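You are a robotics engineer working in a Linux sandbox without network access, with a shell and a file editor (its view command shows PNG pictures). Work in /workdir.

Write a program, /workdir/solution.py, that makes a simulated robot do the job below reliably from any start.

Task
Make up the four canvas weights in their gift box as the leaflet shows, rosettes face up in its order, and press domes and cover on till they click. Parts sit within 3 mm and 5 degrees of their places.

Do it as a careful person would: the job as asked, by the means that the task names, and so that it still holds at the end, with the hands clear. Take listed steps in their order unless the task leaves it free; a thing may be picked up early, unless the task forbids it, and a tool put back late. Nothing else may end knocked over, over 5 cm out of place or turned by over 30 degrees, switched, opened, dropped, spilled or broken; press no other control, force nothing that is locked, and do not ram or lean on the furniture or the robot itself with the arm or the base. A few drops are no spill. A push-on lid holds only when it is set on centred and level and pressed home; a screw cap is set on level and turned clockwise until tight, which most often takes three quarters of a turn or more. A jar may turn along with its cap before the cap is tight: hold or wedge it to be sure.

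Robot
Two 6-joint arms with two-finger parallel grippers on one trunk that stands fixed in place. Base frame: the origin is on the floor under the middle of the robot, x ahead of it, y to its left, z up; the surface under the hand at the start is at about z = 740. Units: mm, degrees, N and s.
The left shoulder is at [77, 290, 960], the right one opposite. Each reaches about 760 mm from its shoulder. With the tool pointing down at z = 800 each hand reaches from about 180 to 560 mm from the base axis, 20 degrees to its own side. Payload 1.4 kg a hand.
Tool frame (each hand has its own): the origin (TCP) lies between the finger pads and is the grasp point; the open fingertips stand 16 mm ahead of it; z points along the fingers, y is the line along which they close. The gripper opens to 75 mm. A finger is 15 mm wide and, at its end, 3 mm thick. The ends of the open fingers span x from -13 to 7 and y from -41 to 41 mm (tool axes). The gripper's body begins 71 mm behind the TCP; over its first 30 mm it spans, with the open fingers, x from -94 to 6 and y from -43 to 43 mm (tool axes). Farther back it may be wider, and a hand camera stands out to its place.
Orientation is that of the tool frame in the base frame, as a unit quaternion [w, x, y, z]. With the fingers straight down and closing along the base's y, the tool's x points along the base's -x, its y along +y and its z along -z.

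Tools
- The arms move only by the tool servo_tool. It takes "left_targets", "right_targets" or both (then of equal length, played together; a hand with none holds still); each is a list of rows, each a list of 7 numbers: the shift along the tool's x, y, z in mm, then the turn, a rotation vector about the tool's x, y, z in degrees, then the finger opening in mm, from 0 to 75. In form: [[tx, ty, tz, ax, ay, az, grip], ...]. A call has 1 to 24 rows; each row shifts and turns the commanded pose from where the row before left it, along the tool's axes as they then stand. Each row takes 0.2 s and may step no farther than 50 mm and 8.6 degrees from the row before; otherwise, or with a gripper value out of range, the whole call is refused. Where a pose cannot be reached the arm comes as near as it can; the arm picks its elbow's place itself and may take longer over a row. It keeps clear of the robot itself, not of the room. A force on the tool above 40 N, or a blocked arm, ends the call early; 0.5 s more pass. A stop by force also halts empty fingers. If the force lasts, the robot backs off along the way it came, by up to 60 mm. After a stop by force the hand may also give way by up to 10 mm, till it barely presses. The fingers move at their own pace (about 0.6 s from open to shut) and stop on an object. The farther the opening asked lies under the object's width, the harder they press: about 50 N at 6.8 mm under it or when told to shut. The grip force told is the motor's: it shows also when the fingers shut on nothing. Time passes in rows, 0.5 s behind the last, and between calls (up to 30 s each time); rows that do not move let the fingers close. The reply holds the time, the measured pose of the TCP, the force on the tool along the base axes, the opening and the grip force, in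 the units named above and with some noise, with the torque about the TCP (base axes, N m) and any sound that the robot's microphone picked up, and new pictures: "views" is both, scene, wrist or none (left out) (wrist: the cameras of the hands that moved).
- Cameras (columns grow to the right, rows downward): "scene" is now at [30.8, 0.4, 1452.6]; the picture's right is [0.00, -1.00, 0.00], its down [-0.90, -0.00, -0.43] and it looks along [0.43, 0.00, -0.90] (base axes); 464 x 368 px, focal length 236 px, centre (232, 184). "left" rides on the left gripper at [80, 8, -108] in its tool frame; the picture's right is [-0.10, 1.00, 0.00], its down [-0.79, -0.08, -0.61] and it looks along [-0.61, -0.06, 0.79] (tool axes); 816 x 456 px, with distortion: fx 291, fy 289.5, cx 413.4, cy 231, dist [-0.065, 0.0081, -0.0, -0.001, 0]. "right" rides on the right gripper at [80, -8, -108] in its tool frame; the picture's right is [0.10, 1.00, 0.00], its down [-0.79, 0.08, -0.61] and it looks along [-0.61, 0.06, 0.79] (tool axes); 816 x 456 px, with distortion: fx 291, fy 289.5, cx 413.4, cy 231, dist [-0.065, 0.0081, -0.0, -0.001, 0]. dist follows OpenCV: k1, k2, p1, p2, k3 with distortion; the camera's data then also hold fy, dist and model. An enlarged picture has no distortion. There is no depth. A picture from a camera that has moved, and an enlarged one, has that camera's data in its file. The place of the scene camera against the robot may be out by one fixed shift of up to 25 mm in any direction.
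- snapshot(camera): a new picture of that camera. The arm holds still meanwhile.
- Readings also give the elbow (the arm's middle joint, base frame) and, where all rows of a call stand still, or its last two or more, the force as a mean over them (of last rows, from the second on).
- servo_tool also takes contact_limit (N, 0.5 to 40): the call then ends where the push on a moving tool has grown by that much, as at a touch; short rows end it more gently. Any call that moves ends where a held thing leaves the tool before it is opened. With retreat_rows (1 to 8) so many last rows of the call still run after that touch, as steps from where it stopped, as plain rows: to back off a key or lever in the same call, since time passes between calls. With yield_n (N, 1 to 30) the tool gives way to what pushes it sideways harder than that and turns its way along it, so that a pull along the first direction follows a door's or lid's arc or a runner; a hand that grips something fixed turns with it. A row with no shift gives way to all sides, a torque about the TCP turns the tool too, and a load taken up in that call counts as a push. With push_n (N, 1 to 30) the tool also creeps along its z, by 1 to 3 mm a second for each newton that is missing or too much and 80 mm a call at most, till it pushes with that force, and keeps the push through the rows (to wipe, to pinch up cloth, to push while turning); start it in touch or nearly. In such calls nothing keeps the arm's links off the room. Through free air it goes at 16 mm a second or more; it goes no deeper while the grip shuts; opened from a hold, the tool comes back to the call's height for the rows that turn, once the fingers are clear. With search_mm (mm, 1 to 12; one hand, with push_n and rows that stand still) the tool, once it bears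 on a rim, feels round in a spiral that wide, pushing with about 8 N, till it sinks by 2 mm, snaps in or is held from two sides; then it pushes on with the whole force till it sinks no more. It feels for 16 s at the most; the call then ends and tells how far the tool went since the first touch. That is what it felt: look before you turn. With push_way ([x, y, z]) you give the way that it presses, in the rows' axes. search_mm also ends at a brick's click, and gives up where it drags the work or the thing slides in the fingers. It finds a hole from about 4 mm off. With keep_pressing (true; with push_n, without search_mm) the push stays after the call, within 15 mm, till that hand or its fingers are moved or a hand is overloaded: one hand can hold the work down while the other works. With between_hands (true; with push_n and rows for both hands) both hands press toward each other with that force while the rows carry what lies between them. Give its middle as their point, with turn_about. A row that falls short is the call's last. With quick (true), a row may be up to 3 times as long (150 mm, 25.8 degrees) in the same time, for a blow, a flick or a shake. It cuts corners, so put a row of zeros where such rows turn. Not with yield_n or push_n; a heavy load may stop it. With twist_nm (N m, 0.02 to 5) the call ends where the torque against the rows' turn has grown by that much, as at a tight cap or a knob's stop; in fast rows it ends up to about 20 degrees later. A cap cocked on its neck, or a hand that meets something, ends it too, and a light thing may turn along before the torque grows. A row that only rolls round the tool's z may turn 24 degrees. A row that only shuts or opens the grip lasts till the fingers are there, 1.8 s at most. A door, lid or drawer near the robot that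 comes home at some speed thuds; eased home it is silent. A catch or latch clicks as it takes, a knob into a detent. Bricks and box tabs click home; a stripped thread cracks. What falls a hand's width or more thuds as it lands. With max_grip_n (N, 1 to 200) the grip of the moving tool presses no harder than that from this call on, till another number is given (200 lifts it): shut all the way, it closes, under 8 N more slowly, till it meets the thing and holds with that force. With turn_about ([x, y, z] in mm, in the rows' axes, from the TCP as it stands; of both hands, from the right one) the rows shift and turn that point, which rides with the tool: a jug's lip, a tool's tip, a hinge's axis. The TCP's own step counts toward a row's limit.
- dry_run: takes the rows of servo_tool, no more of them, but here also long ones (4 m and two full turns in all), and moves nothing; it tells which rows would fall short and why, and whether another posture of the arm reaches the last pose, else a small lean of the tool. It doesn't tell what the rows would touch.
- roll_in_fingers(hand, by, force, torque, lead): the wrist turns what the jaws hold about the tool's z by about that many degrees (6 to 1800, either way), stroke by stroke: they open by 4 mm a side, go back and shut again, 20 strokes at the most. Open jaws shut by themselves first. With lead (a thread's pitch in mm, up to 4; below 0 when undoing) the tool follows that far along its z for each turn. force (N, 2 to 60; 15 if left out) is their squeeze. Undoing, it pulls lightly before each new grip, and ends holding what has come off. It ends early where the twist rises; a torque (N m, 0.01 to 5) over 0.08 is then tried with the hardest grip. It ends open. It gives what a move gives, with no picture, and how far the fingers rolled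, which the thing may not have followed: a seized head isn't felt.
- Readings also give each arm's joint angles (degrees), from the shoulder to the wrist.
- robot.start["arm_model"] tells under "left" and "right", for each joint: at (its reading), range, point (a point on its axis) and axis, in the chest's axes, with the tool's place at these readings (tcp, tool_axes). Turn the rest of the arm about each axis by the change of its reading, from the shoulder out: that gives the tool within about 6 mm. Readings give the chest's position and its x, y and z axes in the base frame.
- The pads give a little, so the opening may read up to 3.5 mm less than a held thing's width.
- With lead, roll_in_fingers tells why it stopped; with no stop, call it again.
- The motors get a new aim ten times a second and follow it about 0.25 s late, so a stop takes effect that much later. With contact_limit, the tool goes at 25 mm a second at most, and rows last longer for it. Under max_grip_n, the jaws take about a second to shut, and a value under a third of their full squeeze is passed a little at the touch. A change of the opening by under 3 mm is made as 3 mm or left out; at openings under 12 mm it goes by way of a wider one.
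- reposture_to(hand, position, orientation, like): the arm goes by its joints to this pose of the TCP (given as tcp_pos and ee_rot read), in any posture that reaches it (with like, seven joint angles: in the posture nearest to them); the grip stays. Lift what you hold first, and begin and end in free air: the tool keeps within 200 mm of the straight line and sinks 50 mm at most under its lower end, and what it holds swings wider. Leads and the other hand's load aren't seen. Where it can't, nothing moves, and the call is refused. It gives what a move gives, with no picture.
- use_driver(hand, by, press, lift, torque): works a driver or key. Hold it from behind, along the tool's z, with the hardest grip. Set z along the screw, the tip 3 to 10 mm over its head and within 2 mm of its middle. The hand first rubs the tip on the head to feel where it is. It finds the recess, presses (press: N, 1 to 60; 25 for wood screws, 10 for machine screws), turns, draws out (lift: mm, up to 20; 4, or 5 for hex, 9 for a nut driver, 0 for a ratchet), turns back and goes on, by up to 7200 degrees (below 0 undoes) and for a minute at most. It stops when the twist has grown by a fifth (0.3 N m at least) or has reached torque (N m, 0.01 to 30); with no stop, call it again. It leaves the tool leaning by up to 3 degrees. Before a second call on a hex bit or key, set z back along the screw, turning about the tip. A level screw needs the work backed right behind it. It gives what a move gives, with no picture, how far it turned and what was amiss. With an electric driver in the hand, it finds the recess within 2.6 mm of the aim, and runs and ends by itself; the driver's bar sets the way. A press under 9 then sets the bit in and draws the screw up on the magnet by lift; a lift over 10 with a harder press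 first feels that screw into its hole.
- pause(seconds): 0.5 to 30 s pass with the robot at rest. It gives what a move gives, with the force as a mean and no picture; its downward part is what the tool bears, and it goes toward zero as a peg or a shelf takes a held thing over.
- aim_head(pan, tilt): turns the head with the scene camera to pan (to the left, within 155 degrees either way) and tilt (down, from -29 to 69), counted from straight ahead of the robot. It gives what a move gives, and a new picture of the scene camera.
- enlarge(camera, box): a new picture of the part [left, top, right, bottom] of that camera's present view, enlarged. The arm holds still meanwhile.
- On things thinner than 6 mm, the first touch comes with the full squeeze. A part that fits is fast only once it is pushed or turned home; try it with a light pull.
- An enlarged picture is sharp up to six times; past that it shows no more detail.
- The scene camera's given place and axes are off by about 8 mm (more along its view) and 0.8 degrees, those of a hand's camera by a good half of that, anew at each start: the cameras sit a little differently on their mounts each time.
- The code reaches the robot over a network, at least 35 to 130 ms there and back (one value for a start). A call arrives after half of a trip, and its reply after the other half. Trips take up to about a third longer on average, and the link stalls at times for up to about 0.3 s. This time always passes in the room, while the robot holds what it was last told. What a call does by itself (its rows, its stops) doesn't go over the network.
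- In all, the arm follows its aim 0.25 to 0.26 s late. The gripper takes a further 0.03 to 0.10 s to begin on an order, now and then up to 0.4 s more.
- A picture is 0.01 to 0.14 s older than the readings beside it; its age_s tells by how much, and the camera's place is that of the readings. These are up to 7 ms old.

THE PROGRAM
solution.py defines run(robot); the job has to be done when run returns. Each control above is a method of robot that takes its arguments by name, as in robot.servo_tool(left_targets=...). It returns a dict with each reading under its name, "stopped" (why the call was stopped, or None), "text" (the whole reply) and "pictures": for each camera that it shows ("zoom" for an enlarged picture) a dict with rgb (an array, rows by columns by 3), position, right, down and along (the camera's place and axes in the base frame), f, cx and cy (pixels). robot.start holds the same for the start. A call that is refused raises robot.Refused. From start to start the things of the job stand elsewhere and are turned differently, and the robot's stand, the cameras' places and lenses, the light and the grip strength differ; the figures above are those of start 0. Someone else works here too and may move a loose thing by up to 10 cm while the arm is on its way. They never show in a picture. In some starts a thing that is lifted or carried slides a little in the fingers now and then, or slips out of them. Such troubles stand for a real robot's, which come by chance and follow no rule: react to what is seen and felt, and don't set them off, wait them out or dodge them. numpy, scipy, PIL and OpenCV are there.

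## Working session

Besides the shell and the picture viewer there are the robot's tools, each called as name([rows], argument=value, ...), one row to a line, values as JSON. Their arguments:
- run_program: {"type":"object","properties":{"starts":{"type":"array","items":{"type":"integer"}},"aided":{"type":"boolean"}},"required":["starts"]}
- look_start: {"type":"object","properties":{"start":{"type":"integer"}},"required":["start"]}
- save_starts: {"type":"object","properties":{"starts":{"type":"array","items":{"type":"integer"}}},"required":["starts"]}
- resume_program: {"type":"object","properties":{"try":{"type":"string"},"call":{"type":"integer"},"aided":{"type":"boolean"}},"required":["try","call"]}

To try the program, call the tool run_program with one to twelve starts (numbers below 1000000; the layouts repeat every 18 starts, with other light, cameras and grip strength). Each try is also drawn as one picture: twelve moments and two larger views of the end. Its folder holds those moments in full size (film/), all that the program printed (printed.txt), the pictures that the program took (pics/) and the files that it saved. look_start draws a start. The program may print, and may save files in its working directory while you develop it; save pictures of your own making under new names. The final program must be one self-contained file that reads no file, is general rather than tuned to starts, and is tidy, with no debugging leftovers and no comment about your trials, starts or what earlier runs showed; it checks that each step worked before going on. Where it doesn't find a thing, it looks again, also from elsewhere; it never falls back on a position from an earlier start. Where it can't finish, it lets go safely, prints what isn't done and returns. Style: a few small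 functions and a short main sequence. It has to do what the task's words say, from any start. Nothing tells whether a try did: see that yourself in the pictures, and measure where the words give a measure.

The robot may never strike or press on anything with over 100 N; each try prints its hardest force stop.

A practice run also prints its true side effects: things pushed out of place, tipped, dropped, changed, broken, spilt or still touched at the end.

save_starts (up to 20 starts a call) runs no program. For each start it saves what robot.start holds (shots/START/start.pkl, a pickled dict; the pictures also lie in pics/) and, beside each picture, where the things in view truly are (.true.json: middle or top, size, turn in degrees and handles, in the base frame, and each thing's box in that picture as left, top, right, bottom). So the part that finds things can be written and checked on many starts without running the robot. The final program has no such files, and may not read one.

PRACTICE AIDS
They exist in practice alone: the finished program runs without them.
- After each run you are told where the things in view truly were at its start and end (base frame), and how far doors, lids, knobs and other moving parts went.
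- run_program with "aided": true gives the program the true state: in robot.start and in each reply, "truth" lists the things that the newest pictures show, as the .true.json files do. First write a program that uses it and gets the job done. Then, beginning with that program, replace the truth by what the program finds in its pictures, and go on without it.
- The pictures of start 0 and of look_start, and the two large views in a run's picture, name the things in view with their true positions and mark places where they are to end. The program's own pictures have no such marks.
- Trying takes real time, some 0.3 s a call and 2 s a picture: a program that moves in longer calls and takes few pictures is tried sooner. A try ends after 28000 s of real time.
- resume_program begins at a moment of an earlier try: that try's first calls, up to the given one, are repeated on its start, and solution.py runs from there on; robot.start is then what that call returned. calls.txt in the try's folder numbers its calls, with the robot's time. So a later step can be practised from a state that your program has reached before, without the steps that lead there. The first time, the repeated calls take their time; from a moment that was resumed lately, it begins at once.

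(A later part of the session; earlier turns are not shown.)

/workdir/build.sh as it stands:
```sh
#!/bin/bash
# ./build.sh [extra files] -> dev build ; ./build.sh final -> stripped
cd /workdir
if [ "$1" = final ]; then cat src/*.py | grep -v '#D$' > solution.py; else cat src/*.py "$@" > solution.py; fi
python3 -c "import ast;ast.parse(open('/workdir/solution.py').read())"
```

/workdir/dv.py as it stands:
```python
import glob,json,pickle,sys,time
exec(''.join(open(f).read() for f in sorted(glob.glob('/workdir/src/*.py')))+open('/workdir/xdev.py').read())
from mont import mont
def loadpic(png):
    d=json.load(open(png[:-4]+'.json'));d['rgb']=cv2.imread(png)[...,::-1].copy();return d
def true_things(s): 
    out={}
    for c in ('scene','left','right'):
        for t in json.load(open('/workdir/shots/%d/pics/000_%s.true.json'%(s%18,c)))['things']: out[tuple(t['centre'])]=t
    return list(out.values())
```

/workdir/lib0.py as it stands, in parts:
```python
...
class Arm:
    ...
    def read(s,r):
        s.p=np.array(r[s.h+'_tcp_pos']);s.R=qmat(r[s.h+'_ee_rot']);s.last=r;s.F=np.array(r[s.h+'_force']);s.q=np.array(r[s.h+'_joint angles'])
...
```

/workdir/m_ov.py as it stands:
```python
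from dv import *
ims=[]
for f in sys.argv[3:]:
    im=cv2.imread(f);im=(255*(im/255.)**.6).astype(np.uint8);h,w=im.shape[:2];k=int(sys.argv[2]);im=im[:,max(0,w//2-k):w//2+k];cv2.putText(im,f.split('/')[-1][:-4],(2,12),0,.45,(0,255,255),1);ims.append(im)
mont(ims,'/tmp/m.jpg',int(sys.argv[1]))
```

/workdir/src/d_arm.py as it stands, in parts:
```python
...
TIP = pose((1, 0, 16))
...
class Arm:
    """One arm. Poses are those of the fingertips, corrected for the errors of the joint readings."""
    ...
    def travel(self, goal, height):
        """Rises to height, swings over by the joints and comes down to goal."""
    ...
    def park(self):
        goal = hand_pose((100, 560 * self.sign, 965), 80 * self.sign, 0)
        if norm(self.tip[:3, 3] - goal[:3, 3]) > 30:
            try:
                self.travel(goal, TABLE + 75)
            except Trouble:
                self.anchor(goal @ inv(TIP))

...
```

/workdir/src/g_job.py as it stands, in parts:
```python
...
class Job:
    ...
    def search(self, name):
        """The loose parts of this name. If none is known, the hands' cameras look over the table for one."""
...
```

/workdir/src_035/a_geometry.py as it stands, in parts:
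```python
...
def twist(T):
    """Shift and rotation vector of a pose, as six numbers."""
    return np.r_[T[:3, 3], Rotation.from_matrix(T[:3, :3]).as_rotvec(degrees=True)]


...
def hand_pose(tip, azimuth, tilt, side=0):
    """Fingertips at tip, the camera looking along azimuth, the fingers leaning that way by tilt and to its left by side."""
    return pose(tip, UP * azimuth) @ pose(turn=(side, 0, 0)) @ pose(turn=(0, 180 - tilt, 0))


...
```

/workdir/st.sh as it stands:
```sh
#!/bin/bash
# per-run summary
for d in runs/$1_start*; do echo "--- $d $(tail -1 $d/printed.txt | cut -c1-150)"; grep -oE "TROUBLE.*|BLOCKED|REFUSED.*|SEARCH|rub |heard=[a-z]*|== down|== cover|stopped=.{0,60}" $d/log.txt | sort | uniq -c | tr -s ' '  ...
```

run_program(starts=[46,47,49,50,52,53,56,57])

```text
start 46: the program ran to its end; ended at 1306 s after 941 calls; force stops 0; side effects: none; picture: runs/039_start46/film.png
truly, at the start (base frame, mm): gift box base middle [387.0, -13.0, 748.0], turned -87.0 degrees; weight shell middle [208.0, 61.0, 750.0], turned -7.0 degrees; steel slug middle [263.0, -26.0, 746.0], turned -130.0 degrees; rosette disc middle [497.0, -252.0, 757.0], turned -67.0 degrees; weight shell middle [587.0, 238.0, 750.0], turned 156.0 degrees; steel slug middle [495.0, 154.0, 746.0], turned 16.0 degrees; rosette disc middle [405.0, -215.0, 757.0], turned -67.0 degrees; weight shell middle [300.0, 222.0, 750.0], turned -68.0 degrees; steel slug middle [374.0, 167.0, 746.0], turned -106.0 degrees; rosette disc middle [470.0, -188.0, 757.0], turned -67.0 degrees; weight shell middle [289.0, 42.0, 750.0], turned 161.0 degrees; steel slug middle [433.0, 167.0, 746.0], turned -173.0 degrees; rosette disc middle [433.0, -279.0, 757.0],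 turned -67.0 degrees; gold-rimmed dome middle [301.0, -227.0, 749.0], turned -1.0 degrees; gold-rimmed dome middle [208.0, -298.0, 749.0], turned 87.0 degrees; gold-rimmed dome middle [287.0, -139.0, 749.0], turned 39.0 degrees
truly, at the end (base frame, mm): gift box base middle [386.0, -13.0, 748.0], turned -88.0 degrees; weight shell middle [386.0, -41.0, 760.0], turned -106.0 degrees; steel slug middle [387.0, -97.0, 760.0], turned -149.0 degrees; rosette disc middle [383.0, 72.0, 769.0], turned 180.0 degrees; weight shell middle [383.0, 72.0, 760.0], turned 90.0 degrees; steel slug middle [385.0, -41.0, 760.0], turned 160.0 degrees; rosette disc middle [385.0, 15.0, 769.0], turned 23.0 degrees; weight shell middle [385.0, 15.0, 760.0], turned -121.0 degrees; steel slug middle [385.0, 15.0, 760.0], turned -122.0 degrees; rosette disc middle [386.0, -41.0, 769.0], turned -17.0 degrees; weight shell middle [387.0, -97.0, 760.0], turned -179.0 degrees; steel slug middle [384.0, 72.0, 760.0], turned 171.0 degrees; rosette disc middle [387.0, -97.0, 769.0], turned -10.0 degrees; gold-rimmed dome middle [385.0, 15.0, 775.0], turned -63.0 degrees; gold-rimmed dome middle [386.0, -41.0, 775.0], turned 27.0 degrees; gold-rimmed dome middle [383.0, 72.0, 775.0], turned -54.0 degrees
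The box is made up and closed.

start 47: the program ran to its end; ended at 1056 s after 818 calls; force stops 0; side effects: none; picture: runs/039_start47/film.png
truly, at the start (base frame, mm): gift box base middle [437.0, -51.0, 748.0], turned -93.0 degrees; weight shell middle [252.0, -3.0, 750.0], turned 21.0 degrees; steel slug middle [647.0, 193.0, 746.0], turned 164.0 degrees; rosette disc middle [510.0, -315.0, 757.0], turned -96.0 degrees; weight shell middle [255.0, 230.0, 750.0], turned -13.0 degrees; steel slug middle [521.0, 140.0, 746.0], turned 77.0 degrees; rosette disc middle [447.0, -238.0, 757.0], turned -96.0 degrees; weight shell middle [415.0, 118.0, 750.0], turned -171.0 degrees; steel slug middle [254.0, 114.0, 746.0], turned 110.0 degrees; rosette disc middle [517.0, -245.0, 757.0], turned -96.0 degrees; weight shell middle [336.0, -11.0, 750.0], turned 112.0 degrees; steel slug middle [398.0, 185.0, 746.0], turned -112.0 degrees; rosette disc middle [440.0, -308.0, 757.0], turned -96.0 degrees; gold-rimmed dome middle [324.0, -100.0, 749.0], turned 84.0 degrees; gold-rimmed dome middle [322.0, -202.0, 749.0], turned -174.0 degrees; gold-rimmed dome middle [546.0, -423.0, 749.0], turned -163.0 degrees
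truly, at the end (base frame, mm): gift box base middle [432.0, -51.0, 748.0], turned -92.0 degrees; weight shell middle [431.0, -79.0, 760.0], turned 25.0 degrees; rosette disc middle [435.0, 33.0, 769.0], turned -51.0 degrees; weight shell middle [435.0, 34.0, 760.0], turned 83.0 degrees; steel slug middle [430.0, -79.0, 760.0], turned 41.0 degrees; rosette disc middle [433.0, -23.0, 769.0], turned -38.0 degrees; weight shell middle [433.0, -23.0, 760.0], turned -144.0 degrees; steel slug middle [428.0, -135.0, 760.0], turned 41.0 degrees; rosette disc middle [430.0, -79.0, 769.0], turned -56.0 degrees; weight shell middle [429.0, -135.0, 760.0], turned 93.0 degrees; steel slug middle [433.0, -23.0, 760.0], turned 114.0 degrees; rosette disc middle [428.0, -135.0, 769.0], turned -40.0 degrees; gold-rimmed dome middle [435.0, 34.0, 775.0], turned -21.0 degrees; gold-rimmed dome middle [433.0, -23.0, 775.0], turned -128.0 degrees; gold-rimmed dome middle [431.0, -79.0, 775.0], turned -175.0 degrees; gold-rimmed dome middle [429.0, -135.0, 775.0], turned -61.0 degrees
The box is made up and closed.

start 49: the program ran to its end; ended at 460 s after 298 calls; force stops 0; side effects: none; picture: runs/039_start49/film.png
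truly, at the start (base frame, mm): gift box base middle [340.0, -67.0, 748.0], turned -88.0 degrees; weight shell middle [211.0, 152.0, 750.0], turned -82.0 degrees; steel slug middle [341.0, 183.0, 746.0], turned 94.0 degrees; rosette disc middle [377.0, -317.0, 757.0], turned -75.0 degrees; weight shell middle [363.0, 106.0, 750.0], turned 97.0 degrees; steel slug middle [531.0, 96.0, 746.0], turned -117.0 degrees; rosette disc middle [292.0, -267.0, 757.0], turned -75.0 degrees; weight shell middle [288.0, 104.0, 750.0], turned -18.0 degrees; steel slug middle [449.0, 217.0, 746.0], turned 141.0 degrees; rosette disc middle [359.0, -249.0, 757.0], turned -75.0 degrees; weight shell middle [248.0, 6.0, 750.0], turned 146.0 degrees; steel slug middle [435.0, 100.0, 746.0], turned 50.0 degrees; rosette disc middle [310.0, -335.0, 757.0], turned -75.0 degrees; gold-rimmed dome middle [246.0, -86.0, 749.0], turned 156.0 degrees; gold-rimmed dome middle [523.0, -277.0, 749.0], turned 71.0 degrees; gold-rimmed dome middle [204.0, -270.0, 749.0], turned -125.0 degrees
truly, at the end (base frame, mm): gift box base middle [340.0, -67.0, 748.0], turned -88.0 degrees; weight shell middle [337.0, 17.0, 760.0], turned -156.0 degrees; steel slug middle [341.0, 183.0, 746.0], turned 94.0 degrees; rosette disc middle [377.0, -317.0, 757.0], turned -75.0 degrees; weight shell middle [339.0, -39.0, 760.0], turned 80.0 degrees; steel slug middle [531.0, 96.0, 746.0], turned -117.0 degrees; rosette disc middle [292.0, -267.0, 757.0], turned -75.0 degrees; weight shell middle [341.0, -96.0, 760.0], turned 79.0 degrees; steel slug middle [449.0, 217.0, 746.0], turned 141.0 degrees; rosette disc middle [359.0, -249.0, 757.0], turned -75.0 degrees; weight shell middle [248.0, 6.0, 750.0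], turned 146.0 degrees; steel slug middle [435.0, 100.0, 746.0], turned 50.0 degrees; rosette disc middle [310.0, -335.0, 757.0], turned -75.0 degrees; gold-rimmed dome middle [246.0, -86.0, 749.0], turned 156.0 degrees; gold-rimmed dome middle [523.0, -277.0, 749.0], turned 71.0 degrees; gold-rimmed dome middle [204.0, -270.0, 749.0], turned -125.0 degrees
Not done: shells, slugs, discs, domes, cover (the shell part is out of reach).

start 50: the program ran to its end; ended at 1282 s after 960 calls; force stops 0; side effects: none; picture: runs/039_start50/film.png
truly, at the start (base frame, mm): gift box base middle [463.0, 42.0, 748.0], turned -86.0 degrees; weight shell middle [315.0, 225.0, 750.0], turned -114.0 degrees; steel slug middle [324.0, 69.0, 746.0], turned -19.0 degrees; rosette disc middle [569.0, -201.0, 757.0], turned -81.0 degrees; weight shell middle [694.0, 218.0, 750.0], turned 17.0 degrees; steel slug middle [404.0, 208.0, 746.0], turned -44.0 degrees; rosette disc middle [489.0, -143.0, 757.0], turned -81.0 degrees; weight shell middle [388.0, 79.0, 750.0], turned -90.0 degrees; steel slug middle [475.0, 257.0, 746.0], turned 89.0 degrees; rosette disc middle [558.0, -132.0, 757.0], turned -81.0 degrees; weight shell middle [338.0, -21.0, 750.0], turned 26.0 degrees; steel slug middle [395.0, 277.0, 746.0], turned -117.0 degrees; rosette disc middle [500.0, -212.0, 757.0], turned -81.0 degrees; gold-rimmed dome middle [441.0, -302.0, 749.0], turned 58.0 degrees; gold-rimmed dome middle [573.0, -337.0, 749.0], turned 135.0 degrees; gold-rimmed dome middle [343.0, -112.0, 749.0], turned 149.0 degrees
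truly, at the end (base frame, mm): gift box base middle [462.0, 43.0, 748.0], turned -86.0 degrees; weight shell middle [456.0, 127.0, 760.0], turned -61.0 degrees; steel slug middle [467.0, -40.0, 760.0], turned -103.0 degrees; rosette disc middle [455.0, 127.0, 769.0], turned -43.0 degrees; weight shell middle [460.0, 71.0, 760.0], turned -19.0 degrees; steel slug middle [463.0, 14.0, 760.0], turned 22.0 degrees; rosette disc middle [460.0, 71.0, 769.0], turned -42.0 degrees; weight shell middle [463.0, 15.0, 760.0], turned -17.0 degrees; steel slug middle [460.0, 71.0, 760.0], turned 98.0 degrees; rosette disc middle [464.0, 14.0, 769.0], turned -45.0 degrees; weight shell middle [467.0, -41.0, 760.0], turned -79.0 degrees; steel slug middle [455.0, 127.0, 760.0], turned -137.0 degrees; rosette disc middle [467.0, -40.0, 769.0], turned -149.0 degrees; gold-rimmed dome middle [463.0, 15.0, 775.0], turned -14.0 degrees; gold-rimmed dome middle [467.0, -41.0, 775.0], turned -157.0 degrees; gold-rimmed dome middle [456.0, 127.0, 775.0], turned -133.0 degrees
The box is made up and closed.

start 52: the program ran to its end; ended at 1027 s after 770 calls; force stops 0; side effects: none; picture: runs/039_start52/film.png
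truly, at the start (base frame, mm): gift box base middle [361.0, 135.0, 748.0], turned -86.0 degrees; weight shell middle [232.0, 191.0, 750.0], turned 22.0 degrees; steel slug middle [404.0, 323.0, 746.0], turned -16.0 degrees; rosette disc middle [475.0, -149.0, 757.0], turned -86.0 degrees; weight shell middle [214.0, 365.0, 750.0], turned 12.0 degrees; steel slug middle [468.0, 296.0, 746.0], turned -89.0 degrees; rosette disc middle [401.0, -84.0, 757.0], turned -86.0 degrees; weight shell middle [220.0, 272.0, 750.0], turned -22.0 degrees; steel slug middle [446.0, 390.0, 746.0], turned 165.0 degrees; rosette disc middle [470.0, -79.0, 757.0], turned -86.0 degrees; weight shell middle [304.0, 383.0, 750.0], turned 67.0 degrees; steel slug middle [569.0, 394.0, 746.0], turned 134.0 degrees; rosette disc middle [405.0, -154.0, 757.0], turned -86.0 degrees; gold-rimmed dome middle [241.0, 43.0, 749.0], turned 137.0 degrees; gold-rimmed dome middle [223.0, -67.0, 749.0], turned -24.0 degrees; gold-rimmed dome middle [307.0, -95.0, 749.0], turned -69.0 degrees
truly, at the end (base frame, mm): gift box base middle [360.0, 136.0, 748.0], turned -86.0 degrees; weight shell middle [366.0, 52.0, 760.0], turned -43.0 degrees; steel slug middle [361.0, 108.0, 760.0], turned -55.0 degrees; rosette disc middle [503.0, -211.0, 743.0], turned -94.0 degrees; weight shell middle [358.0, 164.0, 760.0], turned -114.0 degrees; steel slug middle [366.0, 52.0, 760.0], turned -113.0 degrees; rosette disc middle [401.0, -84.0, 757.0], turned -86.0 degrees; weight shell middle [362.0, 108.0, 760.0], turned -118.0 degrees; steel slug middle [359.0, 164.0, 760.0], turned 126.0 degrees; rosette disc middle [470.0, -79.0, 757.0], turned -86.0 degrees; weight shell middle [353.0, 219.0, 760.0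], turned 30.0 degrees; steel slug middle [353.0, 219.0, 760.0], turned 30.0 degrees; rosette disc middle [405.0, -154.0, 757.0], turned -86.0 degrees; gold-rimmed dome middle [241.0, 43.0, 749.0], turned 137.0 degrees; gold-rimmed dome middle [223.0, -67.0, 749.0], turned -24.0 degrees; gold-rimmed dome middle [307.0, -95.0, 749.0], turned -69.0 degrees
Not done: discs, domes, cover (a part does not get into its place).

start 53: the program ran to its end; ended at 1159 s after 857 calls; force stops 0; side effects: none; picture: runs/039_start53/film.png
truly, at the start (base frame, mm): gift box base middle [413.0, 135.0, 748.0], turned 56.0 degrees; weight shell middle [380.0, 316.0, 750.0], turned 105.0 degrees; steel slug middle [500.0, 298.0, 746.0], turned -175.0 degrees; rosette disc middle [546.0, -123.0, 757.0], turned -86.0 degrees; weight shell middle [305.0, 354.0, 750.0], turned 175.0 degrees; steel slug middle [610.0, 417.0, 746.0], turned 12.0 degrees; rosette disc middle [471.0, -58.0, 757.0], turned -86.0 degrees; weight shell middle [610.0, 347.0, 750.0], turned 27.0 degrees; steel slug middle [574.0, 274.0, 746.0], turned -72.0 degrees; rosette disc middle [541.0, -53.0, 757.0], turned -86.0 degrees; weight shell middle [376.0, 404.0, 750.0], turned -102.0 degrees; steel slug middle [540.0, 368.0, 746.0], turned -124.0 degrees; rosette disc middle [476.0, -128.0, 757.0], turned -86.0 degrees; gold-rimmed dome middle [350.0, -265.0, 749.0], turned -126.0 degrees; gold-rimmed dome middle [642.0, -68.0, 749.0], turned 180.0 degrees; gold-rimmed dome middle [364.0, -72.0, 749.0], turned 84.0 degrees
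truly, at the end (base frame, mm): gift box base middle [413.0, 135.0, 748.0], turned 56.0 degrees; weight shell middle [366.0, 66.0, 760.0], turned 66.0 degrees; steel slug middle [398.0, 113.0, 760.0], turned -171.0 degrees; rosette disc middle [366.0, 66.0, 769.0], turned -57.0 degrees; weight shell middle [428.0, 158.0, 760.0], turned -172.0 degrees; rosette disc middle [398.0, 113.0, 769.0], turned -66.0 degrees; weight shell middle [397.0, 113.0, 760.0], turned -75.0 degrees; steel slug middle [366.0, 65.0, 760.0], turned 148.0 degrees; rosette disc middle [428.0, 159.0, 769.0], turned -62.0 degrees; weight shell middle [460.0, 205.0, 760.0], turned -87.0 degrees; steel slug middle [429.0, 158.0, 760.0], turned -46.0 degrees; rosette disc middle [459.0, 206.0, 769.0], turned -26.0 degrees; gold-rimmed dome middle [366.0, 66.0, 775.0], turned -173.0 degrees; gold-rimmed dome middle [460.0, 205.0, 775.0], turned -152.0 degrees; gold-rimmed dome middle [428.0, 158.0, 775.0], turned -112.0 degrees; gold-rimmed dome middle [397.0, 113.0, 775.0], turned -107.0 degrees
The box is made up and closed.

start 56: the program ran to its end; ended at 1150 s after 848 calls; force stops 0; side effects: none; picture: runs/039_start56/film.png
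truly, at the start (base frame, mm): gift box base middle [465.0, -37.0, 748.0], turned -87.0 degrees; weight shell middle [325.0, 123.0, 750.0], turned -173.0 degrees; steel slug middle [507.0, 169.0, 746.0], turned 161.0 degrees; rosette disc middle [494.0, -300.0, 757.0], turned -91.0 degrees; weight shell middle [313.0, 241.0, 750.0], turned 23.0 degrees; steel slug middle [617.0, 217.0, 746.0], turned 172.0 degrees; rosette disc middle [425.0, -229.0, 757.0], turned -91.0 degrees; weight shell middle [433.0, 168.0, 750.0], turned -5.0 degrees; steel slug middle [383.0, 264.0, 746.0], turned -152.0 degrees; rosette disc middle [495.0, -230.0, 757.0], turned -91.0 degrees; weight shell middle [349.0, -66.0, 750.0], turned 71.0 degrees; steel slug middle [564.0, 119.0, 746.0], turned -149.0 degrees; rosette disc middle [424.0, -299.0, 757.0], turned -91.0 degrees; gold-rimmed dome middle [345.0, 8.0, 749.0], turned -78.0 degrees; gold-rimmed dome middle [321.0, -283.0, 749.0], turned 133.0 degrees; gold-rimmed dome middle [430.0, -408.0, 749.0], turned -91.0 degrees
truly, at the end (base frame, mm): gift box base middle [463.0, -35.0, 748.0], turned -88.0 degrees; weight shell middle [464.0, -63.0, 760.0], turned 176.0 degrees; steel slug middle [464.0, -62.0, 760.0], turned 132.0 degrees; rosette disc middle [460.0, 49.0, 769.0], turned -37.0 degrees; weight shell middle [460.0, 48.0, 760.0], turned 96.0 degrees; steel slug middle [463.0, -7.0, 760.0], turned 135.0 degrees; rosette disc middle [462.0, -7.0, 769.0], turned -173.0 degrees; weight shell middle [462.0, -7.0, 760.0], turned 84.0 degrees; steel slug middle [461.0, 48.0, 760.0], turned -99.0 degrees; rosette disc middle [464.0, -63.0, 769.0], turned -116.0 degrees; weight shell middle [466.0, -119.0, 760.0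], turned 104.0 degrees; steel slug middle [466.0, -119.0, 760.0], turned -177.0 degrees; rosette disc middle [466.0, -119.0, 769.0], turned -26.0 degrees; gold-rimmed dome middle [460.0, 48.0, 775.0], turned 10.0 degrees; gold-rimmed dome middle [464.0, -63.0, 775.0], turned 69.0 degrees; gold-rimmed dome middle [466.0, -119.0, 775.0], turned -11.0 degrees
The box is made up and closed.

start 57: the program ran to its end; ended at 1850 s after 1029 calls; force stops 0; side effects: none; picture: runs/039_start57/film.png
truly, at the start (base frame, mm): gift box base middle [455.0, 81.0, 748.0], turned -90.0 degrees; weight shell middle [362.0, 51.0, 750.0], turned 113.0 degrees; steel slug middle [550.0, 224.0, 746.0], turned 174.0 degrees; rosette disc middle [583.0, -202.0, 757.0], turned -82.0 degrees; weight shell middle [306.0, 308.0, 750.0], turned 125.0 degrees; steel slug middle [561.0, 291.0, 746.0], turned 78.0 degrees; rosette disc middle [503.0, -143.0, 757.0], turned -82.0 degrees; weight shell middle [414.0, 282.0, 750.0], turned -84.0 degrees; steel slug middle [498.0, 254.0, 746.0], turned 66.0 degrees; rosette disc middle [573.0, -133.0, 757.0], turned -82.0 degrees; weight shell middle [391.0, 357.0, 750.0], turned 144.0 degrees; steel slug middle [533.0, 367.0, 746.0], turned -168.0 degrees; rosette disc middle [513.0, -212.0, 757.0], turned -82.0 degrees; gold-rimmed dome middle [417.0, -314.0, 749.0], turned 21.0 degrees; gold-rimmed dome middle [414.0, -104.0, 749.0], turned 56.0 degrees; gold-rimmed dome middle [359.0, 139.0, 749.0], turned -82.0 degrees
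truly, at the end (base frame, mm): gift box base middle [454.0, 81.0, 748.0], turned -90.0 degrees; weight shell middle [455.0, -3.0, 760.0], turned -138.0 degrees; steel slug middle [454.0, 53.0, 760.0], turned 104.0 degrees; rosette disc middle [583.0, -202.0, 757.0], turned -82.0 degrees; weight shell middle [454.0, 109.0, 760.0], turned 35.0 degrees; steel slug middle [547.0, 280.0, 755.0], turned 92.0 degrees; rosette disc middle [503.0, -143.0, 757.0], turned -82.0 degrees; weight shell middle [454.0, 53.0, 760.0], turned -174.0 degrees; steel slug middle [454.0, 109.0, 760.0], turned 76.0 degrees; rosette disc middle [573.0, -133.0, 757.0], turned -82.0 degrees; weight shell middle [454.0, 164.0, 760.0], turned 115.0 degrees; steel slug middle [453.0, 164.0, 760.0], turned 93.0 degrees; rosette disc middle [513.0, -212.0, 757.0], turned -82.0 degrees; gold-rimmed dome middle [417.0, -314.0, 749.0], turned 21.0 degrees; gold-rimmed dome middle [414.0, -104.0, 749.0], turned 56.0 degrees; gold-rimmed dome middle [359.0, 139.0, 749.0], turned -82.0 degrees
Not done: slugs, discs, domes, cover (no slug part is in sight).
```

```bash
cd /workdir; ./st.sh 039; for s in 52 57; do echo "=== $s"; n=$(grep -n TROUBLE runs/039_start$s/log.txt | head -1 | cut -d: -f1); sed -n "$((n-4)),$((n+12))p" runs/039_start$s/log.txt | sed 's/crept=[0-9.]* //g' | cut -c1-380; done
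```

```text
--- runs/039_start46 The box is made up and closed.
 1 == cover; 3 BLOCKED; 4 TROUBLE the left arm stopped: left hand out of reach, approached as far as the arm can; 1 TROUBLE the left arm stopped: stopped in row 7 (left hand): the held thing left the tool; the commanded pose is now the measured one; 1 TROUBLE the shell part is not where it was; 5 heard=snap; 1 stopped=stopped in row 7 (left hand): the held thing left the tool; ;
--- runs/039_start47 The box is made up and closed.
 1 == cover; 1 == down; 1 TROUBLE the shell part is not where it was; 5 heard=snap;
--- runs/039_start49 Not done: shells, slugs, discs, domes, cover (the shell part is out of reach).
 14 TROUBLE the shell part is out of reach;
--- runs/039_start50 The box is made up and closed.
 1 == cover; 1 == down; 1 BLOCKED; 1 TROUBLE the dome part is not where it was; 5 heard=snap; 1 rub ;
--- runs/039_start52 Not done: discs, domes, cover (a part does not get into its place).
 14 == down; 1 BLOCKED; 1 rub ;
--- runs/039_start53 The box is made up and closed.
 1 == cover; 2 BLOCKED; 1 TROUBLE the shell part is not where it was; 5 heard=snap; 1 rub ;
--- runs/039_start56 The box is made up and closed.
 1 == cover; 1 BLOCKED; 5 heard=snap;
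--- runs/039_start57 Not done: slugs, discs, domes, cover (no slug part is in sight).
 1 BLOCKED; 58 SEARCH; 14 TROUBLE no slug part is in sight; 1 TROUBLE the left arm stopped: stopped in row 6 (left hand): the held thing left the tool; the commanded pose is now the measured one; 2 TROUBLE the slug part is not where it was; 1 rub ; 1 stopped=stopped in row 6 (left hand): the held thing left the tool; ;
=== 52
=== 57
44| held=[0.3 -0.0 -0.7 -0.0] sup=0.91 box=0.74 moved=[0.5 -0.2 0.1] shell=[-0.1 -0.6] s=0.70 miss=[0.1 -0.1 0.5]
45| box=0.75 moved=[-1.0 -2.4 -1.2] RES [0.4 -0.3 0.1 0.7 0.1] 1.00 1.00
46| == slug -28 left 1.03 0 106
49| loc=[-0.7 4.7 -0.9] z=-0.94 sup=0.89 looks=1.00 loc=[-0.2 -2.3 0.6] z=-0.32 sup=0.87 looks=1.00 loc=[0.1 -0.4 0.5] z=0.18 sup=0.91 looks=1.00 miss=[-0.5 1.1 -1.1] w=28.90
49| held=[1.6 -0.1 -0.4 0.1] sup=0.85 stopped=stopped in row 6 (left hand): the held thing left the tool; the commanded pose is now the measured one stopped in row 6 (left ha=the held thing left the tool; the commanded pose is now the measured one TROUBLE the left arm stopped: stopped in row 6 (left hand): the held thing left the tool; the commanded pose is now the measured one
49| BOX=[2.5 1.3 -1.5] head=0.74 by=[0.1 -0.3 -1.5 -0.0 -0.0 0.1] map re572,-209 ye494,-147 gr563,-138 bl503,-217 do339,-29 do405,-106 do355,139 do405,-318 sl494,249 sl545,218 sl547,276 co552,58
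49| == slug -28 left 1.12 0 -92
50| loc=[13.2 -12.7 -4.0] z=-4.01 sup=0.44 looks=1.00 TROUBLE the slug part is not where it was
50| BOX=[-0.0 -0.0 -2.1] head=0.74 by=[0.1 -0.3 -1.5 -0.0 -0.0 0.1] map re572,-209 ye494,-147 gr563,-138 bl503,-217 do340,-29 do355,139 do405,-106 do405,-318 sl494,249 sl545,218 sl547,276 co552,58
50| == slug -28 left 1.32 10 -2
51| loc=[1.1 -0.5 2.1] z=2.08 sup=0.45 looks=1.00 TROUBLE the slug part is not where it was
51| BOX=[-0.1 -0.0 -2.1] head=0.74 by=[0.1 -0.3 -1.5 -0.0 -0.0 0.1] map re572,-209 ye494,-147 gr563,-138 bl503,-217 do339,-29 do354,139 do405,-106 do405,-318 sl494,249 sl545,218 co552,58
51| box=0.64 moved=[-2.1 -0.9 -0.6] RES [0.1 0.8 -0.1 -0.0 0.1] 0.42 0.00 RES [0.0 -2.7 5.2 -18.3 -0.0] 0.48 0.00 RES [-0.1 -7.6 14.2 15.4 -0.2] 0.62 0.00
52| BOX=[2.0 0.8 -1.5] head=0.74 by=[0.1 -0.3 -1.5 -0.0 -0.0 0.1] map re572,-209 ye494,-147 gr563,-138 bl503,-217 do339,-29 do354,139 do405,-106 do405,-318 sl494,249 sl545,218 co552,58
52| == slug -28 left 0.27 0 -6
54| loc=[-2.1 1.9 -0.4] z=-0.41 sup=0.89 looks=1.00 loc=[-0.1 1.5 0.6] z=0.24 sup=0.89 looks=1.00 miss=[-0.6 -1.6 -0.7] w=28.90
54| held=[-0.0 -0.0 0.6 0.6] sup=0.94 held=[-0.6 0.0 0.8 0.4] sup=0.93 box=0.63 moved=[-1.6 -0.6 -0.9] shell=[0.3 0.4] s=0.74 miss=[-2.0 0.1 17.4]sed: invalid option -- '4'
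Usage: sed [OPTION]... {script-only-if-no-other-script} [input-file]...

  -n, --quiet, --silent
                 suppress automatic printing of pattern space
      --debug
                 annotate program execution
  -e script, --expression=script
                 add the script to the commands to be executed
  -f script-file, --file=script-file
                 add the contents of script-file to the commands to be executed
  --follow-symlinks
                 follow symlinks when processing in place
  -i[SUFFIX], --in-place[=SUFFIX]
                 edit files in place (makes backup if SUFFIX supplied)
  -l N, --line-length=N
                 specify the desired line-wrap length for the 'l' command
  --posix
                 disable all GNU extensions.
  -E, -r, --regexp-extended
                 use extended regular expressions in the script
                 (for portability use POSIX -E).
  -s, --separate
                 consider files as separate rather than as a single,
                 continuous long stream.
      --sandbox
                 operate in sandbox mode (disable e/r/w commands).
  -u, --unbuffered
                 load minimal amounts of data from the input files and flush
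                 the output buffers more often
  -z, --null-data
                 separate lines by NUL characters
      --help     display this help and exit
      --version  output version information and exit

If no -e, --expression, -f, or --file option is given, then the first
non-option argument is taken as the sed script to interpret.  All
remaining arguments are names of input files; if no input files are
specified, then the standard input is read.

GNU sed home page: <https://www.gnu.org/software/sed/>.
General help using GNU software: <https://www.gnu.org/gethelp/>.
```

```bash
cd /workdir && cat > lg2.sh <<'EOF'
#!/bin/bash
# lg2.sh run pattern before after [width]
grep -m1 -B$3 -A$4 -E "$2" runs/$1/log.txt | sed 's/crept=[0-9.]* //g; s/stopped in row [0-9]* (\w* hand)//g; s/the commanded pose is now the measured one//g' | cut -c1-${5:-260}
EOF
chmod +x lg2.sh; ./lg2.sh 039_start52 "== down" 3 10; echo; ./lg2.sh 039_start46 "TROUBLE" 2 14 300; grep -E "out of reach|left the tool" runs/039_start46/trace.txt runs/039_start57/trace.txt -h | cut -c1-300; python3 m_ov.py 4 200 runs/039_start57/v05[01]_*.jpg runs/039_start57/v049_*.jpg runs/039_start57/v052_*.jpg
```

```text
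64| box=0.73 moved=[0.9 1.4 -0.4] RES [-0.2 -0.2 0.0 0.2 -0.5] 1.00 1.00
65| == red -84 right 15.00 0 21
69| loc=[-4.6 0.1 -1.4] z=12.60 sup=0.96 looks=1.00 loc=[1.4 -1.9 1.2] z=13.83 sup=0.98 looks=1.00 loc=[-0.5 0.1 -0.1] z=13.78 sup=0.97 looks=1.00 loc=[0.5 0.0 0.2] z=14.03 sup=0.97 looks=1.00 miss=[0.1 0.5 -1.4] w=35.60
69| held=[-0.7 -0.1 -0.1 -0.2] sup=0.94 == down [480.0 -210.0 740.0] 50.01
69| == red -84 right 15.01 0 12
71| loc=[-1.2 -0.9 -0.9] z=-0.90 sup=0.94 looks=1.00 loc=[0.7 0.3 -0.1] z=-0.97 sup=0.82 looks=1.00 miss=[-0.7 -1.1 0.6] w=35.60
71| held=[0.1 0.0 0.9 -0.2] sup=0.96 == down [480.0 -210.0 740.0] 50.01
71| == red -84 right 15.01 0 12
73| loc=[-0.2 -0.9 -0.9] z=-0.93 sup=0.94 looks=1.00 loc=[0.7 0.3 0.5] z=-0.45 sup=0.83 looks=1.00 miss=[-2.0 -1.2 0.6] w=35.60
73| held=[-0.1 0.0 -0.6 -1.5] sup=0.96 == down [480.0 -210.0 740.0] 50.01
73| == red -84 right 15.01 0 12
75| loc=[-1.1 1.1 -1.2] z=-1.18 sup=0.93 looks=1.00 loc=[0.4 0.6 0.4] z=-0.77 sup=0.83 looks=1.00 miss=[-0.2 -0.4 0.5] w=35.60
75| held=[-0.5 0.0 0.8 -0.3] sup=0.96 == down [480.0 -210.0 740.0] 50.01
75| == red -84 right 15.01 0 12

12| head=0.99 by=[0.1 -0.2 -0.0 0.0 0.0 -0.1] map re513,-244 ye421,-209 gr485,-181 bl449,-273 sh598,248 sh309,226 sh300,45 sh220,63 do302,-135 do317,-222 do329,-324 do226,-295 sl276,-23 sl383,172 sl44
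12| == shell -84 left 2.12 20 -5
13| loc=[-17.9 17.1 -0.9] z=-0.90 sup=0.13 looks=0.00 TROUBLE the shell part is not where it was
13| BOX=[0.0 0.0 -0.0] head=0.99 by=[0.1 -0.2 0.0 0.0 0.0 -0.1] map re513,-245 ye421,-209 gr485,-181 bl449,-273 sh532,237 sh309,226 sh300,45 sh220,63 do302,-135 do317,-222 do329,-324 do226,-295 sl276,-23 sl383,172 sl44
13| == shell -84 left 0.53 0 37
17| loc=[-1.7 0.7 -0.0] z=-0.03 sup=0.78 looks=1.00 loc=[-0.2 0.4 0.1] z=0.12 sup=0.85 looks=1.00 loc=[0.0 0.0 -0.0] z=0.09 sup=0.86 looks=1.00 loc=[-0.0 -0.0 0.1] z=0.15 sup=0.86 looks=1.00 miss=[0.9 -2.3 2.1] w=46.50
17| held=[0.5 -0.0 0.1 -0.8] sup=0.88 held=[-0.0 -0.1 -0.0 0.0] sup=0.87 box=0.89 moved=[-1.9 1.0 -1.0] miss=[-1.2 0.4 14.9]
18| held=[-0.5 0.1 0.5 0.5] sup=0.85 box=0.93 moved=[1.4 1.1 -0.1] miss=[-1.1 -0.0 0.2]
19| held=[0.5 -0.0 -0.5 -0.6] sup=0.90 box=0.93 moved=[-0.1 -0.1 0.0] miss=[-0.0 -0.5 -0.6]
20| box=0.93 moved=[0.8 0.4 1.4] RES [0.1 -0.1 -0.0 -0.1 -0.1] 0.86 1.00
21| == shell -28 left 1.69 -12 -31
23| loc=[-4.6 3.6 0.8] z=0.81 sup=0.90 looks=1.00 loc=[-0.3 -1.5 0.2] z=1.06 sup=0.91 looks=0.98 miss=[0.3 0.6 -1.3] w=46.50
23| held=[-0.3 -0.1 0.2 0.4] sup=0.89 held=[0.4 -0.0 -6.0 -1.4] sup=0.94 box=0.91 moved=[-1.8 -1.4 -0.0] miss=[-1.3 2.1 3.5]
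24| held=[-0.0 -0.0 0.0 0.0] sup=0.93 box=0.93 moved=[0.2 0.2 -0.3] miss=[-0.4 1.1 -0.8]
25| held=[-0.1 -0.0 0.1 0.2] sup=0.93 box=0.89 moved=[-0.5 0.3 0.3] miss=[-0.2 0.6 -0.1]
26| box=0.94 moved=[2.6 -0.2 0.3] RES [-0.0 -0.0 0.0 -0.2 -0.1] 0.84 1.00
27| == shell 28 left 1.97 0 -55
141 v27 l rows11 g66 [210.2, 44.8, 820.5] F[2.9, -1.3, -1.1] w66.1 gf0 q[56.9, 22.3, 0.0, 115.8, 39.3, 87.2, 7.0] {'left hand out of reach, a': "row 10 (row 10: the arm would meet the robot's body; short by 14.0 mm and 0.0 degrees)"}
156 v27 l rows2 g66 [204.9, 53.9, 814.2] F[-0.8, 1.4, 0.3] w66.1 gf0 q[56.7, 31.6, 0.0, 106.2, 51.6, 87.2, 7.6] {'left hand out of reach, a': "row 1 (row 1: the arm would meet the robot's body; short by 6.0 mm and 1.0 degrees)"}
171 v27 l rows3 g66 [216.4, 61.0, 816.8] F[0.3, -0.1, 0.5] w66.1 gf0 q[59.8, 30.1, 0.0, 107.5, 50.7, 91.4, -14.4] {'left hand out of reach, a': "row 2 (row 2: the arm would meet the robot's body; short by 25.0 mm and 6.0 degrees)"}
186 v27 l rows3 g66 [218.4, 67.9, 818.2] F[0.0, 0.1, -0.4] w66.1 gf0 q[56.9, 19.6, 0.0, 120.1, 37.9, 87.4, -18.0] {'left hand out of reach, a': "row 2 (row 2: the arm would meet the robot's body; short by 25.0 mm and 6.0 degrees)"}
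368 v54 l rows13 g0 [453.4, 65.9, 820.0] F[1.8, -1.0, -0.2] w10.5 gf0 q[33.2, 53.6, 0.0, 62.3, 61.6, 86.3, -43.4] {'stopped': 'stopped in row 7 (left hand): the held thing left the tool; the commanded pose is now the measured one', 'stopped in row 7 (left ha': 'the held thing left the tool; the comm
273 v49 l rows24 g0 [543.9, 263.0, 813.2] F[-1.2, 0.7, -0.3] w18.5 gf0 q[-1.0, 56.2, 0.0, 59.9, 64.6, 89.4, 90.3] {'stopped': 'stopped in row 6 (left hand): the held thing left the tool; the commanded pose is now the measured one', 'stopped in row 6 (left ha': 'the held thing left the tool; the comm
```

View /tmp/m.jpg

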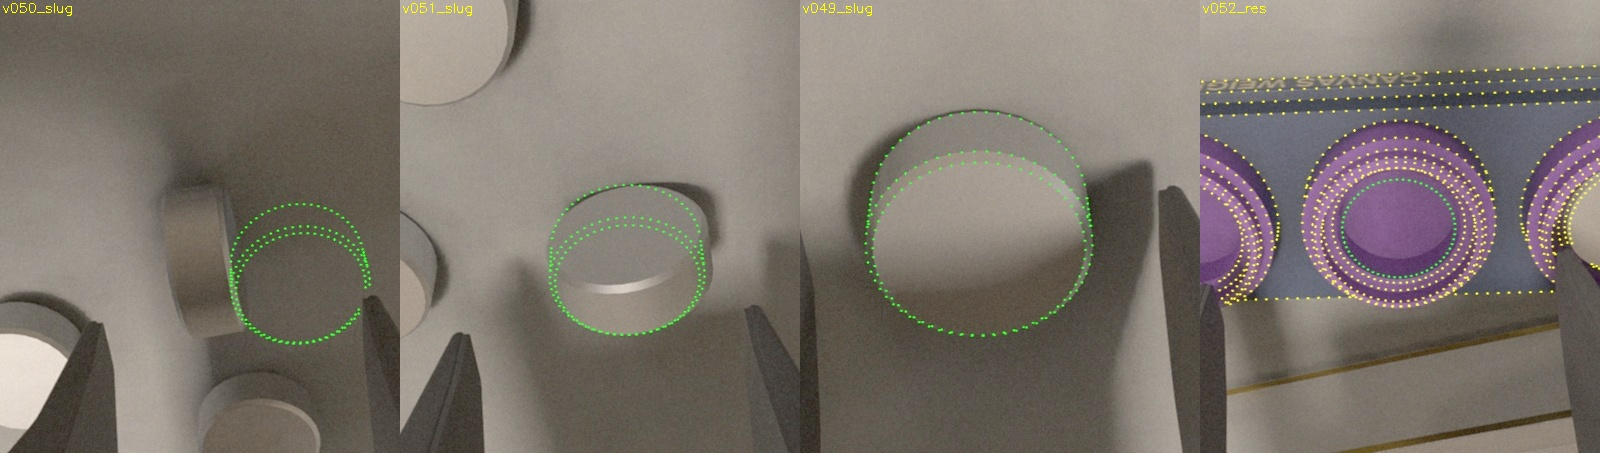

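```bash
cd /workdir && grep -l dry_run *.py | head; f=$(grep -l dry_run exp*.py | tail -1); cat $f | head -40 | cut -c1-220; ls runs | grep -v start | head; python3 - <<'EOF'
import re,glob
for d in sorted(glob.glob('/workdir/runs/03[0-9]_start*')):
    try: L=open(d+'/log.txt').read()
    except: continue
    for m in re.finditer(r'held=\[([^\]]*)\] sup=([\d.]+)',L):
        v=[float(x) for x in m[1].split()]
        if len(v)==4 and float(m[2])>.75 and (abs(v[0])>2.5 or abs(v[2])>2.5 or abs(v[3])>5) and 'start44' not in d: print(d[14:],v,m[2])
EOF
```

```text
exp1.py
exp13.py
def run(robot):
    a=Arm(robot,'left');Arm(robot,'right').park();a.travel(hand_pose((360,300,820),0,0),820);first=True
    for z in (745,810):
      for tilt in (15,0,-15):
        o=[]
        for roll in (0,30,60,90,-60):
            rows=[];c=a.command;rs=[300,260]+list(range(240,119,-10))
            for r in rs:
                T=hand_pose((60+r,300,z),roll,tilt)@inv(TIP);rows.append([*map(float,twist(inv(c)@T)),75.]);c=T
            r=robot.dry_run(left_targets=rows)
            if first: print(r['text'][:700],list(r));first=False
            import re
            m=re.search(r'rows? (\d+)',r['text']);o.append(rs[int(m.group(1))-1] if m else 0)
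        print(z,tilt,o)
030_start15 [2.8, 0.3, -2.0, -1.8] 0.80
030_start15 [-0.4, -0.4, 2.7, 1.3] 0.78
032_start15 [2.6, -0.6, -0.2, -0.8] 0.88
032_start15 [-3.3, 0.7, 1.2, 1.1] 0.87
032_start15 [1.9, 0.1, 2.6, -2.1] 0.91
032_start15 [-1.3, -0.1, 0.8, 8.9] 0.88
033_start37 [0.2, -0.0, -3.6, 1.0] 0.95
033_start48 [1.1, 0.2, -4.6, -2.8] 0.80
035_start42 [-0.0, -0.1, -4.4, 0.0] 0.83
039_start46 [0.4, -0.0, -6.0, -1.4] 0.94
039_start46 [-2.9, -0.0, 4.1, 2.9] 0.84
039_start46 [2.3, 0.0, -2.8, -2.3] 0.85
039_start46 [0.9, -0.0, -1.5, -5.6] 0.84
039_start46 [0.9, -0.0, 0.7, -6.7] 0.93
039_start46 [-0.9, 0.0, -0.1, 6.3] 0.98
039_start47 [-1.5, 0.0, 3.1, -0.1] 0.92
039_start47 [-3.0, -0.1, 2.9, -2.9] 0.96
039_start50 [1.8, -0.1, -2.7, -2.1] 0.93
039_start53 [2.2, -0.1, -0.9, -8.7] 0.89
039_start56 [-0.2, -0.1, -1.0, -6.3] 0.93
039_start57 [1.9, -0.1, -0.9, -7.2] 0.91
```

```bash
cd /workdir && cat > m_slip.py <<'EOF'
import re,glob,sys
for d in sorted(sum([glob.glob('/workdir/runs/%s_start*'%a) for a in sys.argv[1:]],[])):
    name=None;ev=[]
    for l in open(d+'/log.txt'):
        m=re.search(r'== (\w+) (-?\d+)',l)
        if m: name=m[1]+m[2]
        if '== cover' in l: name='cover'
        if 'left the tool' in l or 'not in the fingers' in l: ev.append('%s:%s DROP%s'%(l.split('|')[0],name,'' if 'left the' in l else '?'))
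        for m in re.finditer(r'held=\[([^\]]*)\] sup=([\d.]+)',l):
            v=[float(x) for x in m[1].split()]
            if (float(m[2])>.7 or len(v)>4) and v[2]<-2.5 and abs(v[0])<1.5+2*(len(v)>4): ev.append('%s:%s %s'%(l.split('|')[0],name,v[:4]))
    if ev: print(d[14:],'; '.join(ev[:6]))
EOF
python3 m_slip.py 030 032 033 035 039; cat > exp25.py <<'EOF'
def run(robot):
    a=Arm(robot,'left');Arm(robot,'right').park();a.travel(hand_pose((360,200,820),0,0),820)
    rows=[];c=a.command
    for p in ((330,100,750),(280,60,750),(230,40,750),(200,30,750),(180,30,750),(260,60,750),(200,0,750)):
        T=hand_pose(p,-50,0)@inv(TIP);rows.append([*map(float,twist(inv(c)@T)),75.]);c=T
    r=robot.dry_run(left_targets=rows);print(r['text'][:1500]);print({k:v for k,v in r.items() if k!='text'})
EOF
./build.sh xdev.py exp25.py
```

```text
033_start37 35:slug-84 [0.2, -0.0, -3.6, 1.0]
033_start41 122:cover [-0.5, 0.0, -3.0, 0.2]; 130:cover [-1.6, 7.2, -4.4, 13.1]; 140:cover [0.3, -0.7, -6.4, 0.9]; 150:cover [-0.1, 0.0, -3.5, -0.3]; 166:cover [1.7, -1.8, -6.4, -0.6]
033_start48 19:shell-28 [1.1, 0.2, -4.6, -2.8]; 146:cover [-0.8, -0.7, -4.5, 0.0]
033_start51 147:cover [1.6, -2.4, -5.8, -0.9]
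035_start36 71:slug84 DROP?; 76:slug84 DROP?; 81:slug84 DROP?; 86:slug84 DROP?; 91:slug84 DROP?; 96:slug84 DROP?
035_start40 53:slug84 DROP
035_start42 14:shell-84 [-0.0, -0.1, -4.4, 0.0]
035_start43 147:cover [1.5, -0.6, -2.8, -0.6]
035_start44 25:shell-28 DROP
039_start46 23:shell-28 [0.4, -0.0, -6.0, -1.4]; 54:slug28 DROP
039_start57 49:slug-28 DROP
```

resume_program(try="039_start49", call=1)

```text
start 49: the program crashed; ended at 1 s after 0 calls; force stops 0; side effects: none; picture: runs/040_start49/film.png
truly, at the start (base frame, mm): gift box base middle [340.0, -67.0, 748.0], turned -88.0 degrees; weight shell middle [211.0, 152.0, 750.0], turned -82.0 degrees; steel slug middle [341.0, 183.0, 746.0], turned 94.0 degrees; rosette disc middle [377.0, -317.0, 757.0], turned -75.0 degrees; weight shell middle [363.0, 106.0, 750.0], turned 97.0 degrees; steel slug middle [531.0, 96.0, 746.0], turned -117.0 degrees; rosette disc middle [292.0, -267.0, 757.0], turned -75.0 degrees; weight shell middle [288.0, 104.0, 750.0], turned -18.0 degrees; steel slug middle [449.0, 217.0, 746.0], turned 141.0 degrees; rosette disc middle [359.0, -249.0, 757.0], turned -75.0 degrees; weight shell middle [248.0, 6.0, 750.0], turned 146.0 degrees; steel slug middle [435.0, 100.0, 746.0], turned 50.0 degrees; rosette disc middle [310.0, -335.0, 757.0], turned -75.0 degrees; gold-rimmed dome middle [246.0, -86.0, 749.0], turned 156.0 degrees; gold-rimmed dome middle [523.0, -277.0, 749.0], turned 71.0 degrees; gold-rimmed dome middle [204.0, -270.0, 749.0], turned -125.0 degrees
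truly, at the end (base frame, mm): gift box base middle [340.0, -67.0, 748.0], turned -88.0 degrees; weight shell middle [211.0, 152.0, 750.0], turned -82.0 degrees; steel slug middle [341.0, 183.0, 746.0], turned 94.0 degrees; rosette disc middle [377.0, -317.0, 757.0], turned -75.0 degrees; weight shell middle [363.0, 106.0, 750.0], turned 97.0 degrees; steel slug middle [531.0, 96.0, 746.0], turned -117.0 degrees; rosette disc middle [292.0, -267.0, 757.0], turned -75.0 degrees; weight shell middle [288.0, 104.0, 750.0], turned -18.0 degrees; steel slug middle [449.0, 217.0, 746.0], turned 141.0 degrees; rosette disc middle [359.0, -249.0, 757.0], turned -75.0 degrees; weight shell middle [248.0, 6.0, 750.0], turned 146.0 degrees; steel slug middle [435.0, 100.0, 746.0], turned 50.0 degrees; rosette disc middle [310.0, -335.0, 757.0], turned -75.0 degrees; gold-rimmed dome middle [246.0, -86.0, 749.0], turned 156.0 degrees; gold-rimmed dome middle [523.0, -277.0, 749.0], turned 71.0 degrees; gold-rimmed dome middle [204.0, -270.0, 749.0], turned -125.0 degrees
Traceback (most recent call last):
  File "solution.py", line 1663, in run
    a=Arm(robot,'left');Arm(robot,'right').park();a.travel(hand_pose((360,200,820),0,0),820)
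  File "solution.py", line 366, in __init__
    self.lens, self.first_read, self.white = robot.start["pictures"][side], self.read, None
                                             ~~~~~~~~~~~~~~~~~~~~~~~^^^^^^
KeyError: 'left'
```

```bash
cd /workdir && for s in 50 52 53 57; do echo "== $s"; ./lg2.sh 039_start$s "rub " 6 1 230 | sed 's/loc=.*miss/miss/' | grep -v "^[0-9]*| held=.*sup.*held"; done; sed -i "s/^    a=Arm(robot,'left');Arm/    robot.start['pictures'].update(left=None,right=None);a=Arm(robot,'left');Arm/" exp25.py; ./build.sh xdev.py exp25.py
```

```text
== 50
39| == slug -84 left 0.06 0 -4
41| miss=[-0.9 -1.5 0.3] w=29.10
42| held=[-0.3 -0.0 0.2 0.2] sup=0.94 box=0.77 moved=[0.6 0.3 0.3] shell=[-0.3 -0.0] s=0.68 miss=[-0.3 0.2 1.9]
43| held=[0.8 -0.0 -1.0 -0.8] sup=0.94 box=0.75 moved=[-0.3 -0.2 -0.5] shell=[-0.2 0.2] s=0.66 miss=[0.9 -0.1 0.8]
44| box=0.79 moved=[0.4 0.8 -0.1] RES [0.1 -0.5 -0.1 2.8 -0.1] 0.50 1.00 RES [0.7 1.7 5.4 18.9 -6.5] 1.00 1.00
45| rub [-4.6 1.6 0.0] [-3.6 1.2 -0.6] [1.7 -0.3 7.5]
45| box=0.66 moved=[0.5 0.5 -0.7] RES [-0.8 -1.2 -0.0 1.3 0.8] 0.47 1.00 RES [0.8 1.6 5.5 18.9 -9.3] 1.00 1.00
== 52
37| == slug -84 left 2.03 0 86
41| miss=[-2.5 -1.1 -1.1] w=29.00
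42| BLOCKED held=[-0.9 -0.0 1.2 0.7] sup=0.93 box=0.77 moved=[0.1 1.2 1.0] shell=[0.4 -0.1] s=0.69 miss=[-3.4 1.0 4.6]
43| held=[0.6 -0.0 -0.8 -0.8] sup=0.93 box=0.77 moved=[1.0 0.1 -0.0] shell=[0.4 -0.1] s=0.66 miss=[0.1 -0.5 0.5]
44| box=0.74 moved=[-1.2 -0.3 -0.6] RES [-1.0 -0.8 0.0 -0.8 -0.4] 0.50 1.00 RES [1.2 1.5 5.4 14.3 -12.7] 1.00 1.00
45| rub [-4.1 2.7 0.0] [-2.9 0.6 0.5] [1.8 -0.7 9.8]
45| box=0.73 moved=[-0.5 -0.3 0.2] RES [-0.7 -1.0 0.0 0.5 1.0] 0.47 1.00 RES [0.6 1.7 5.4 18.3 -6.9] 1.00 1.00
== 53
54| box=0.78 moved=[0.1 -1.4 -0.2] RES [-0.1 -0.6 0.2 0.2 -0.0] 1.00 1.00
55| == slug 84 left 3.14 28 11
57| miss=[-0.1 0.9 -0.5] w=29.00
58| held=[0.2 0.0 -0.4 4.7] sup=0.97 box=0.76 moved=[0.2 0.5 0.7] shell=[-0.2 -0.1] s=0.89 miss=[-0.5 -0.6 -0.7]
59| box=0.66 moved=[0.2 1.1 0.0] RES [1.0 -1.3 0.1 0.6 -0.0] 0.35 0.79 RES [-1.0 1.5 5.3 11.3 12.3] 0.57 1.00
60| rub [4.8 -0.1 0.0] [0.4 -0.6 1.3] [-2.1 0.7 6.2]
60| box=0.66 moved=[-0.6 -1.6 0.2] RES [-0.0 -0.9 0.3 1.4 -0.2] 0.42 0.69 RES [0.3 2.2 5.3 17.8 -0.3] 0.60 1.00
== 57
52| BOX=[2.0 0.8 -1.5] head=0.74 by=[0.1 -0.3 -1.5 -0.0 -0.0 0.1] map re572,-209 ye494,-147 gr563,-138 bl503,-217 do339,-29 do354,139 do405,-106 do405,-318 sl494,249 sl545,218 co552,58
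52| == slug -28 left 0.27 0 -6
54| miss=[-0.6 -1.6 -0.7] w=28.90
55| held=[0.1 -0.0 -0.2 -0.1] sup=0.91 box=0.69 moved=[0.1 1.0 0.9] shell=[0.4 0.5] s=0.82 miss=[0.1 -0.6 0.2]
56| box=0.60 moved=[0.0 0.1 -0.2] RES [-1.0 -1.3 -0.1 2.0 -0.0] 0.48 1.00 RES [0.1 1.2 4.9 19.0 -4.7] 1.00 1.00
57| rub [-4.2 0.3 0.0] [-4.4 1.2 -4.2] [2.4 -0.4 6.6]
57| box=0.63 moved=[-0.7 0.3 0.0] RES [-0.3 -0.4 -0.0 0.4 0.1] 1.00 1.00
```

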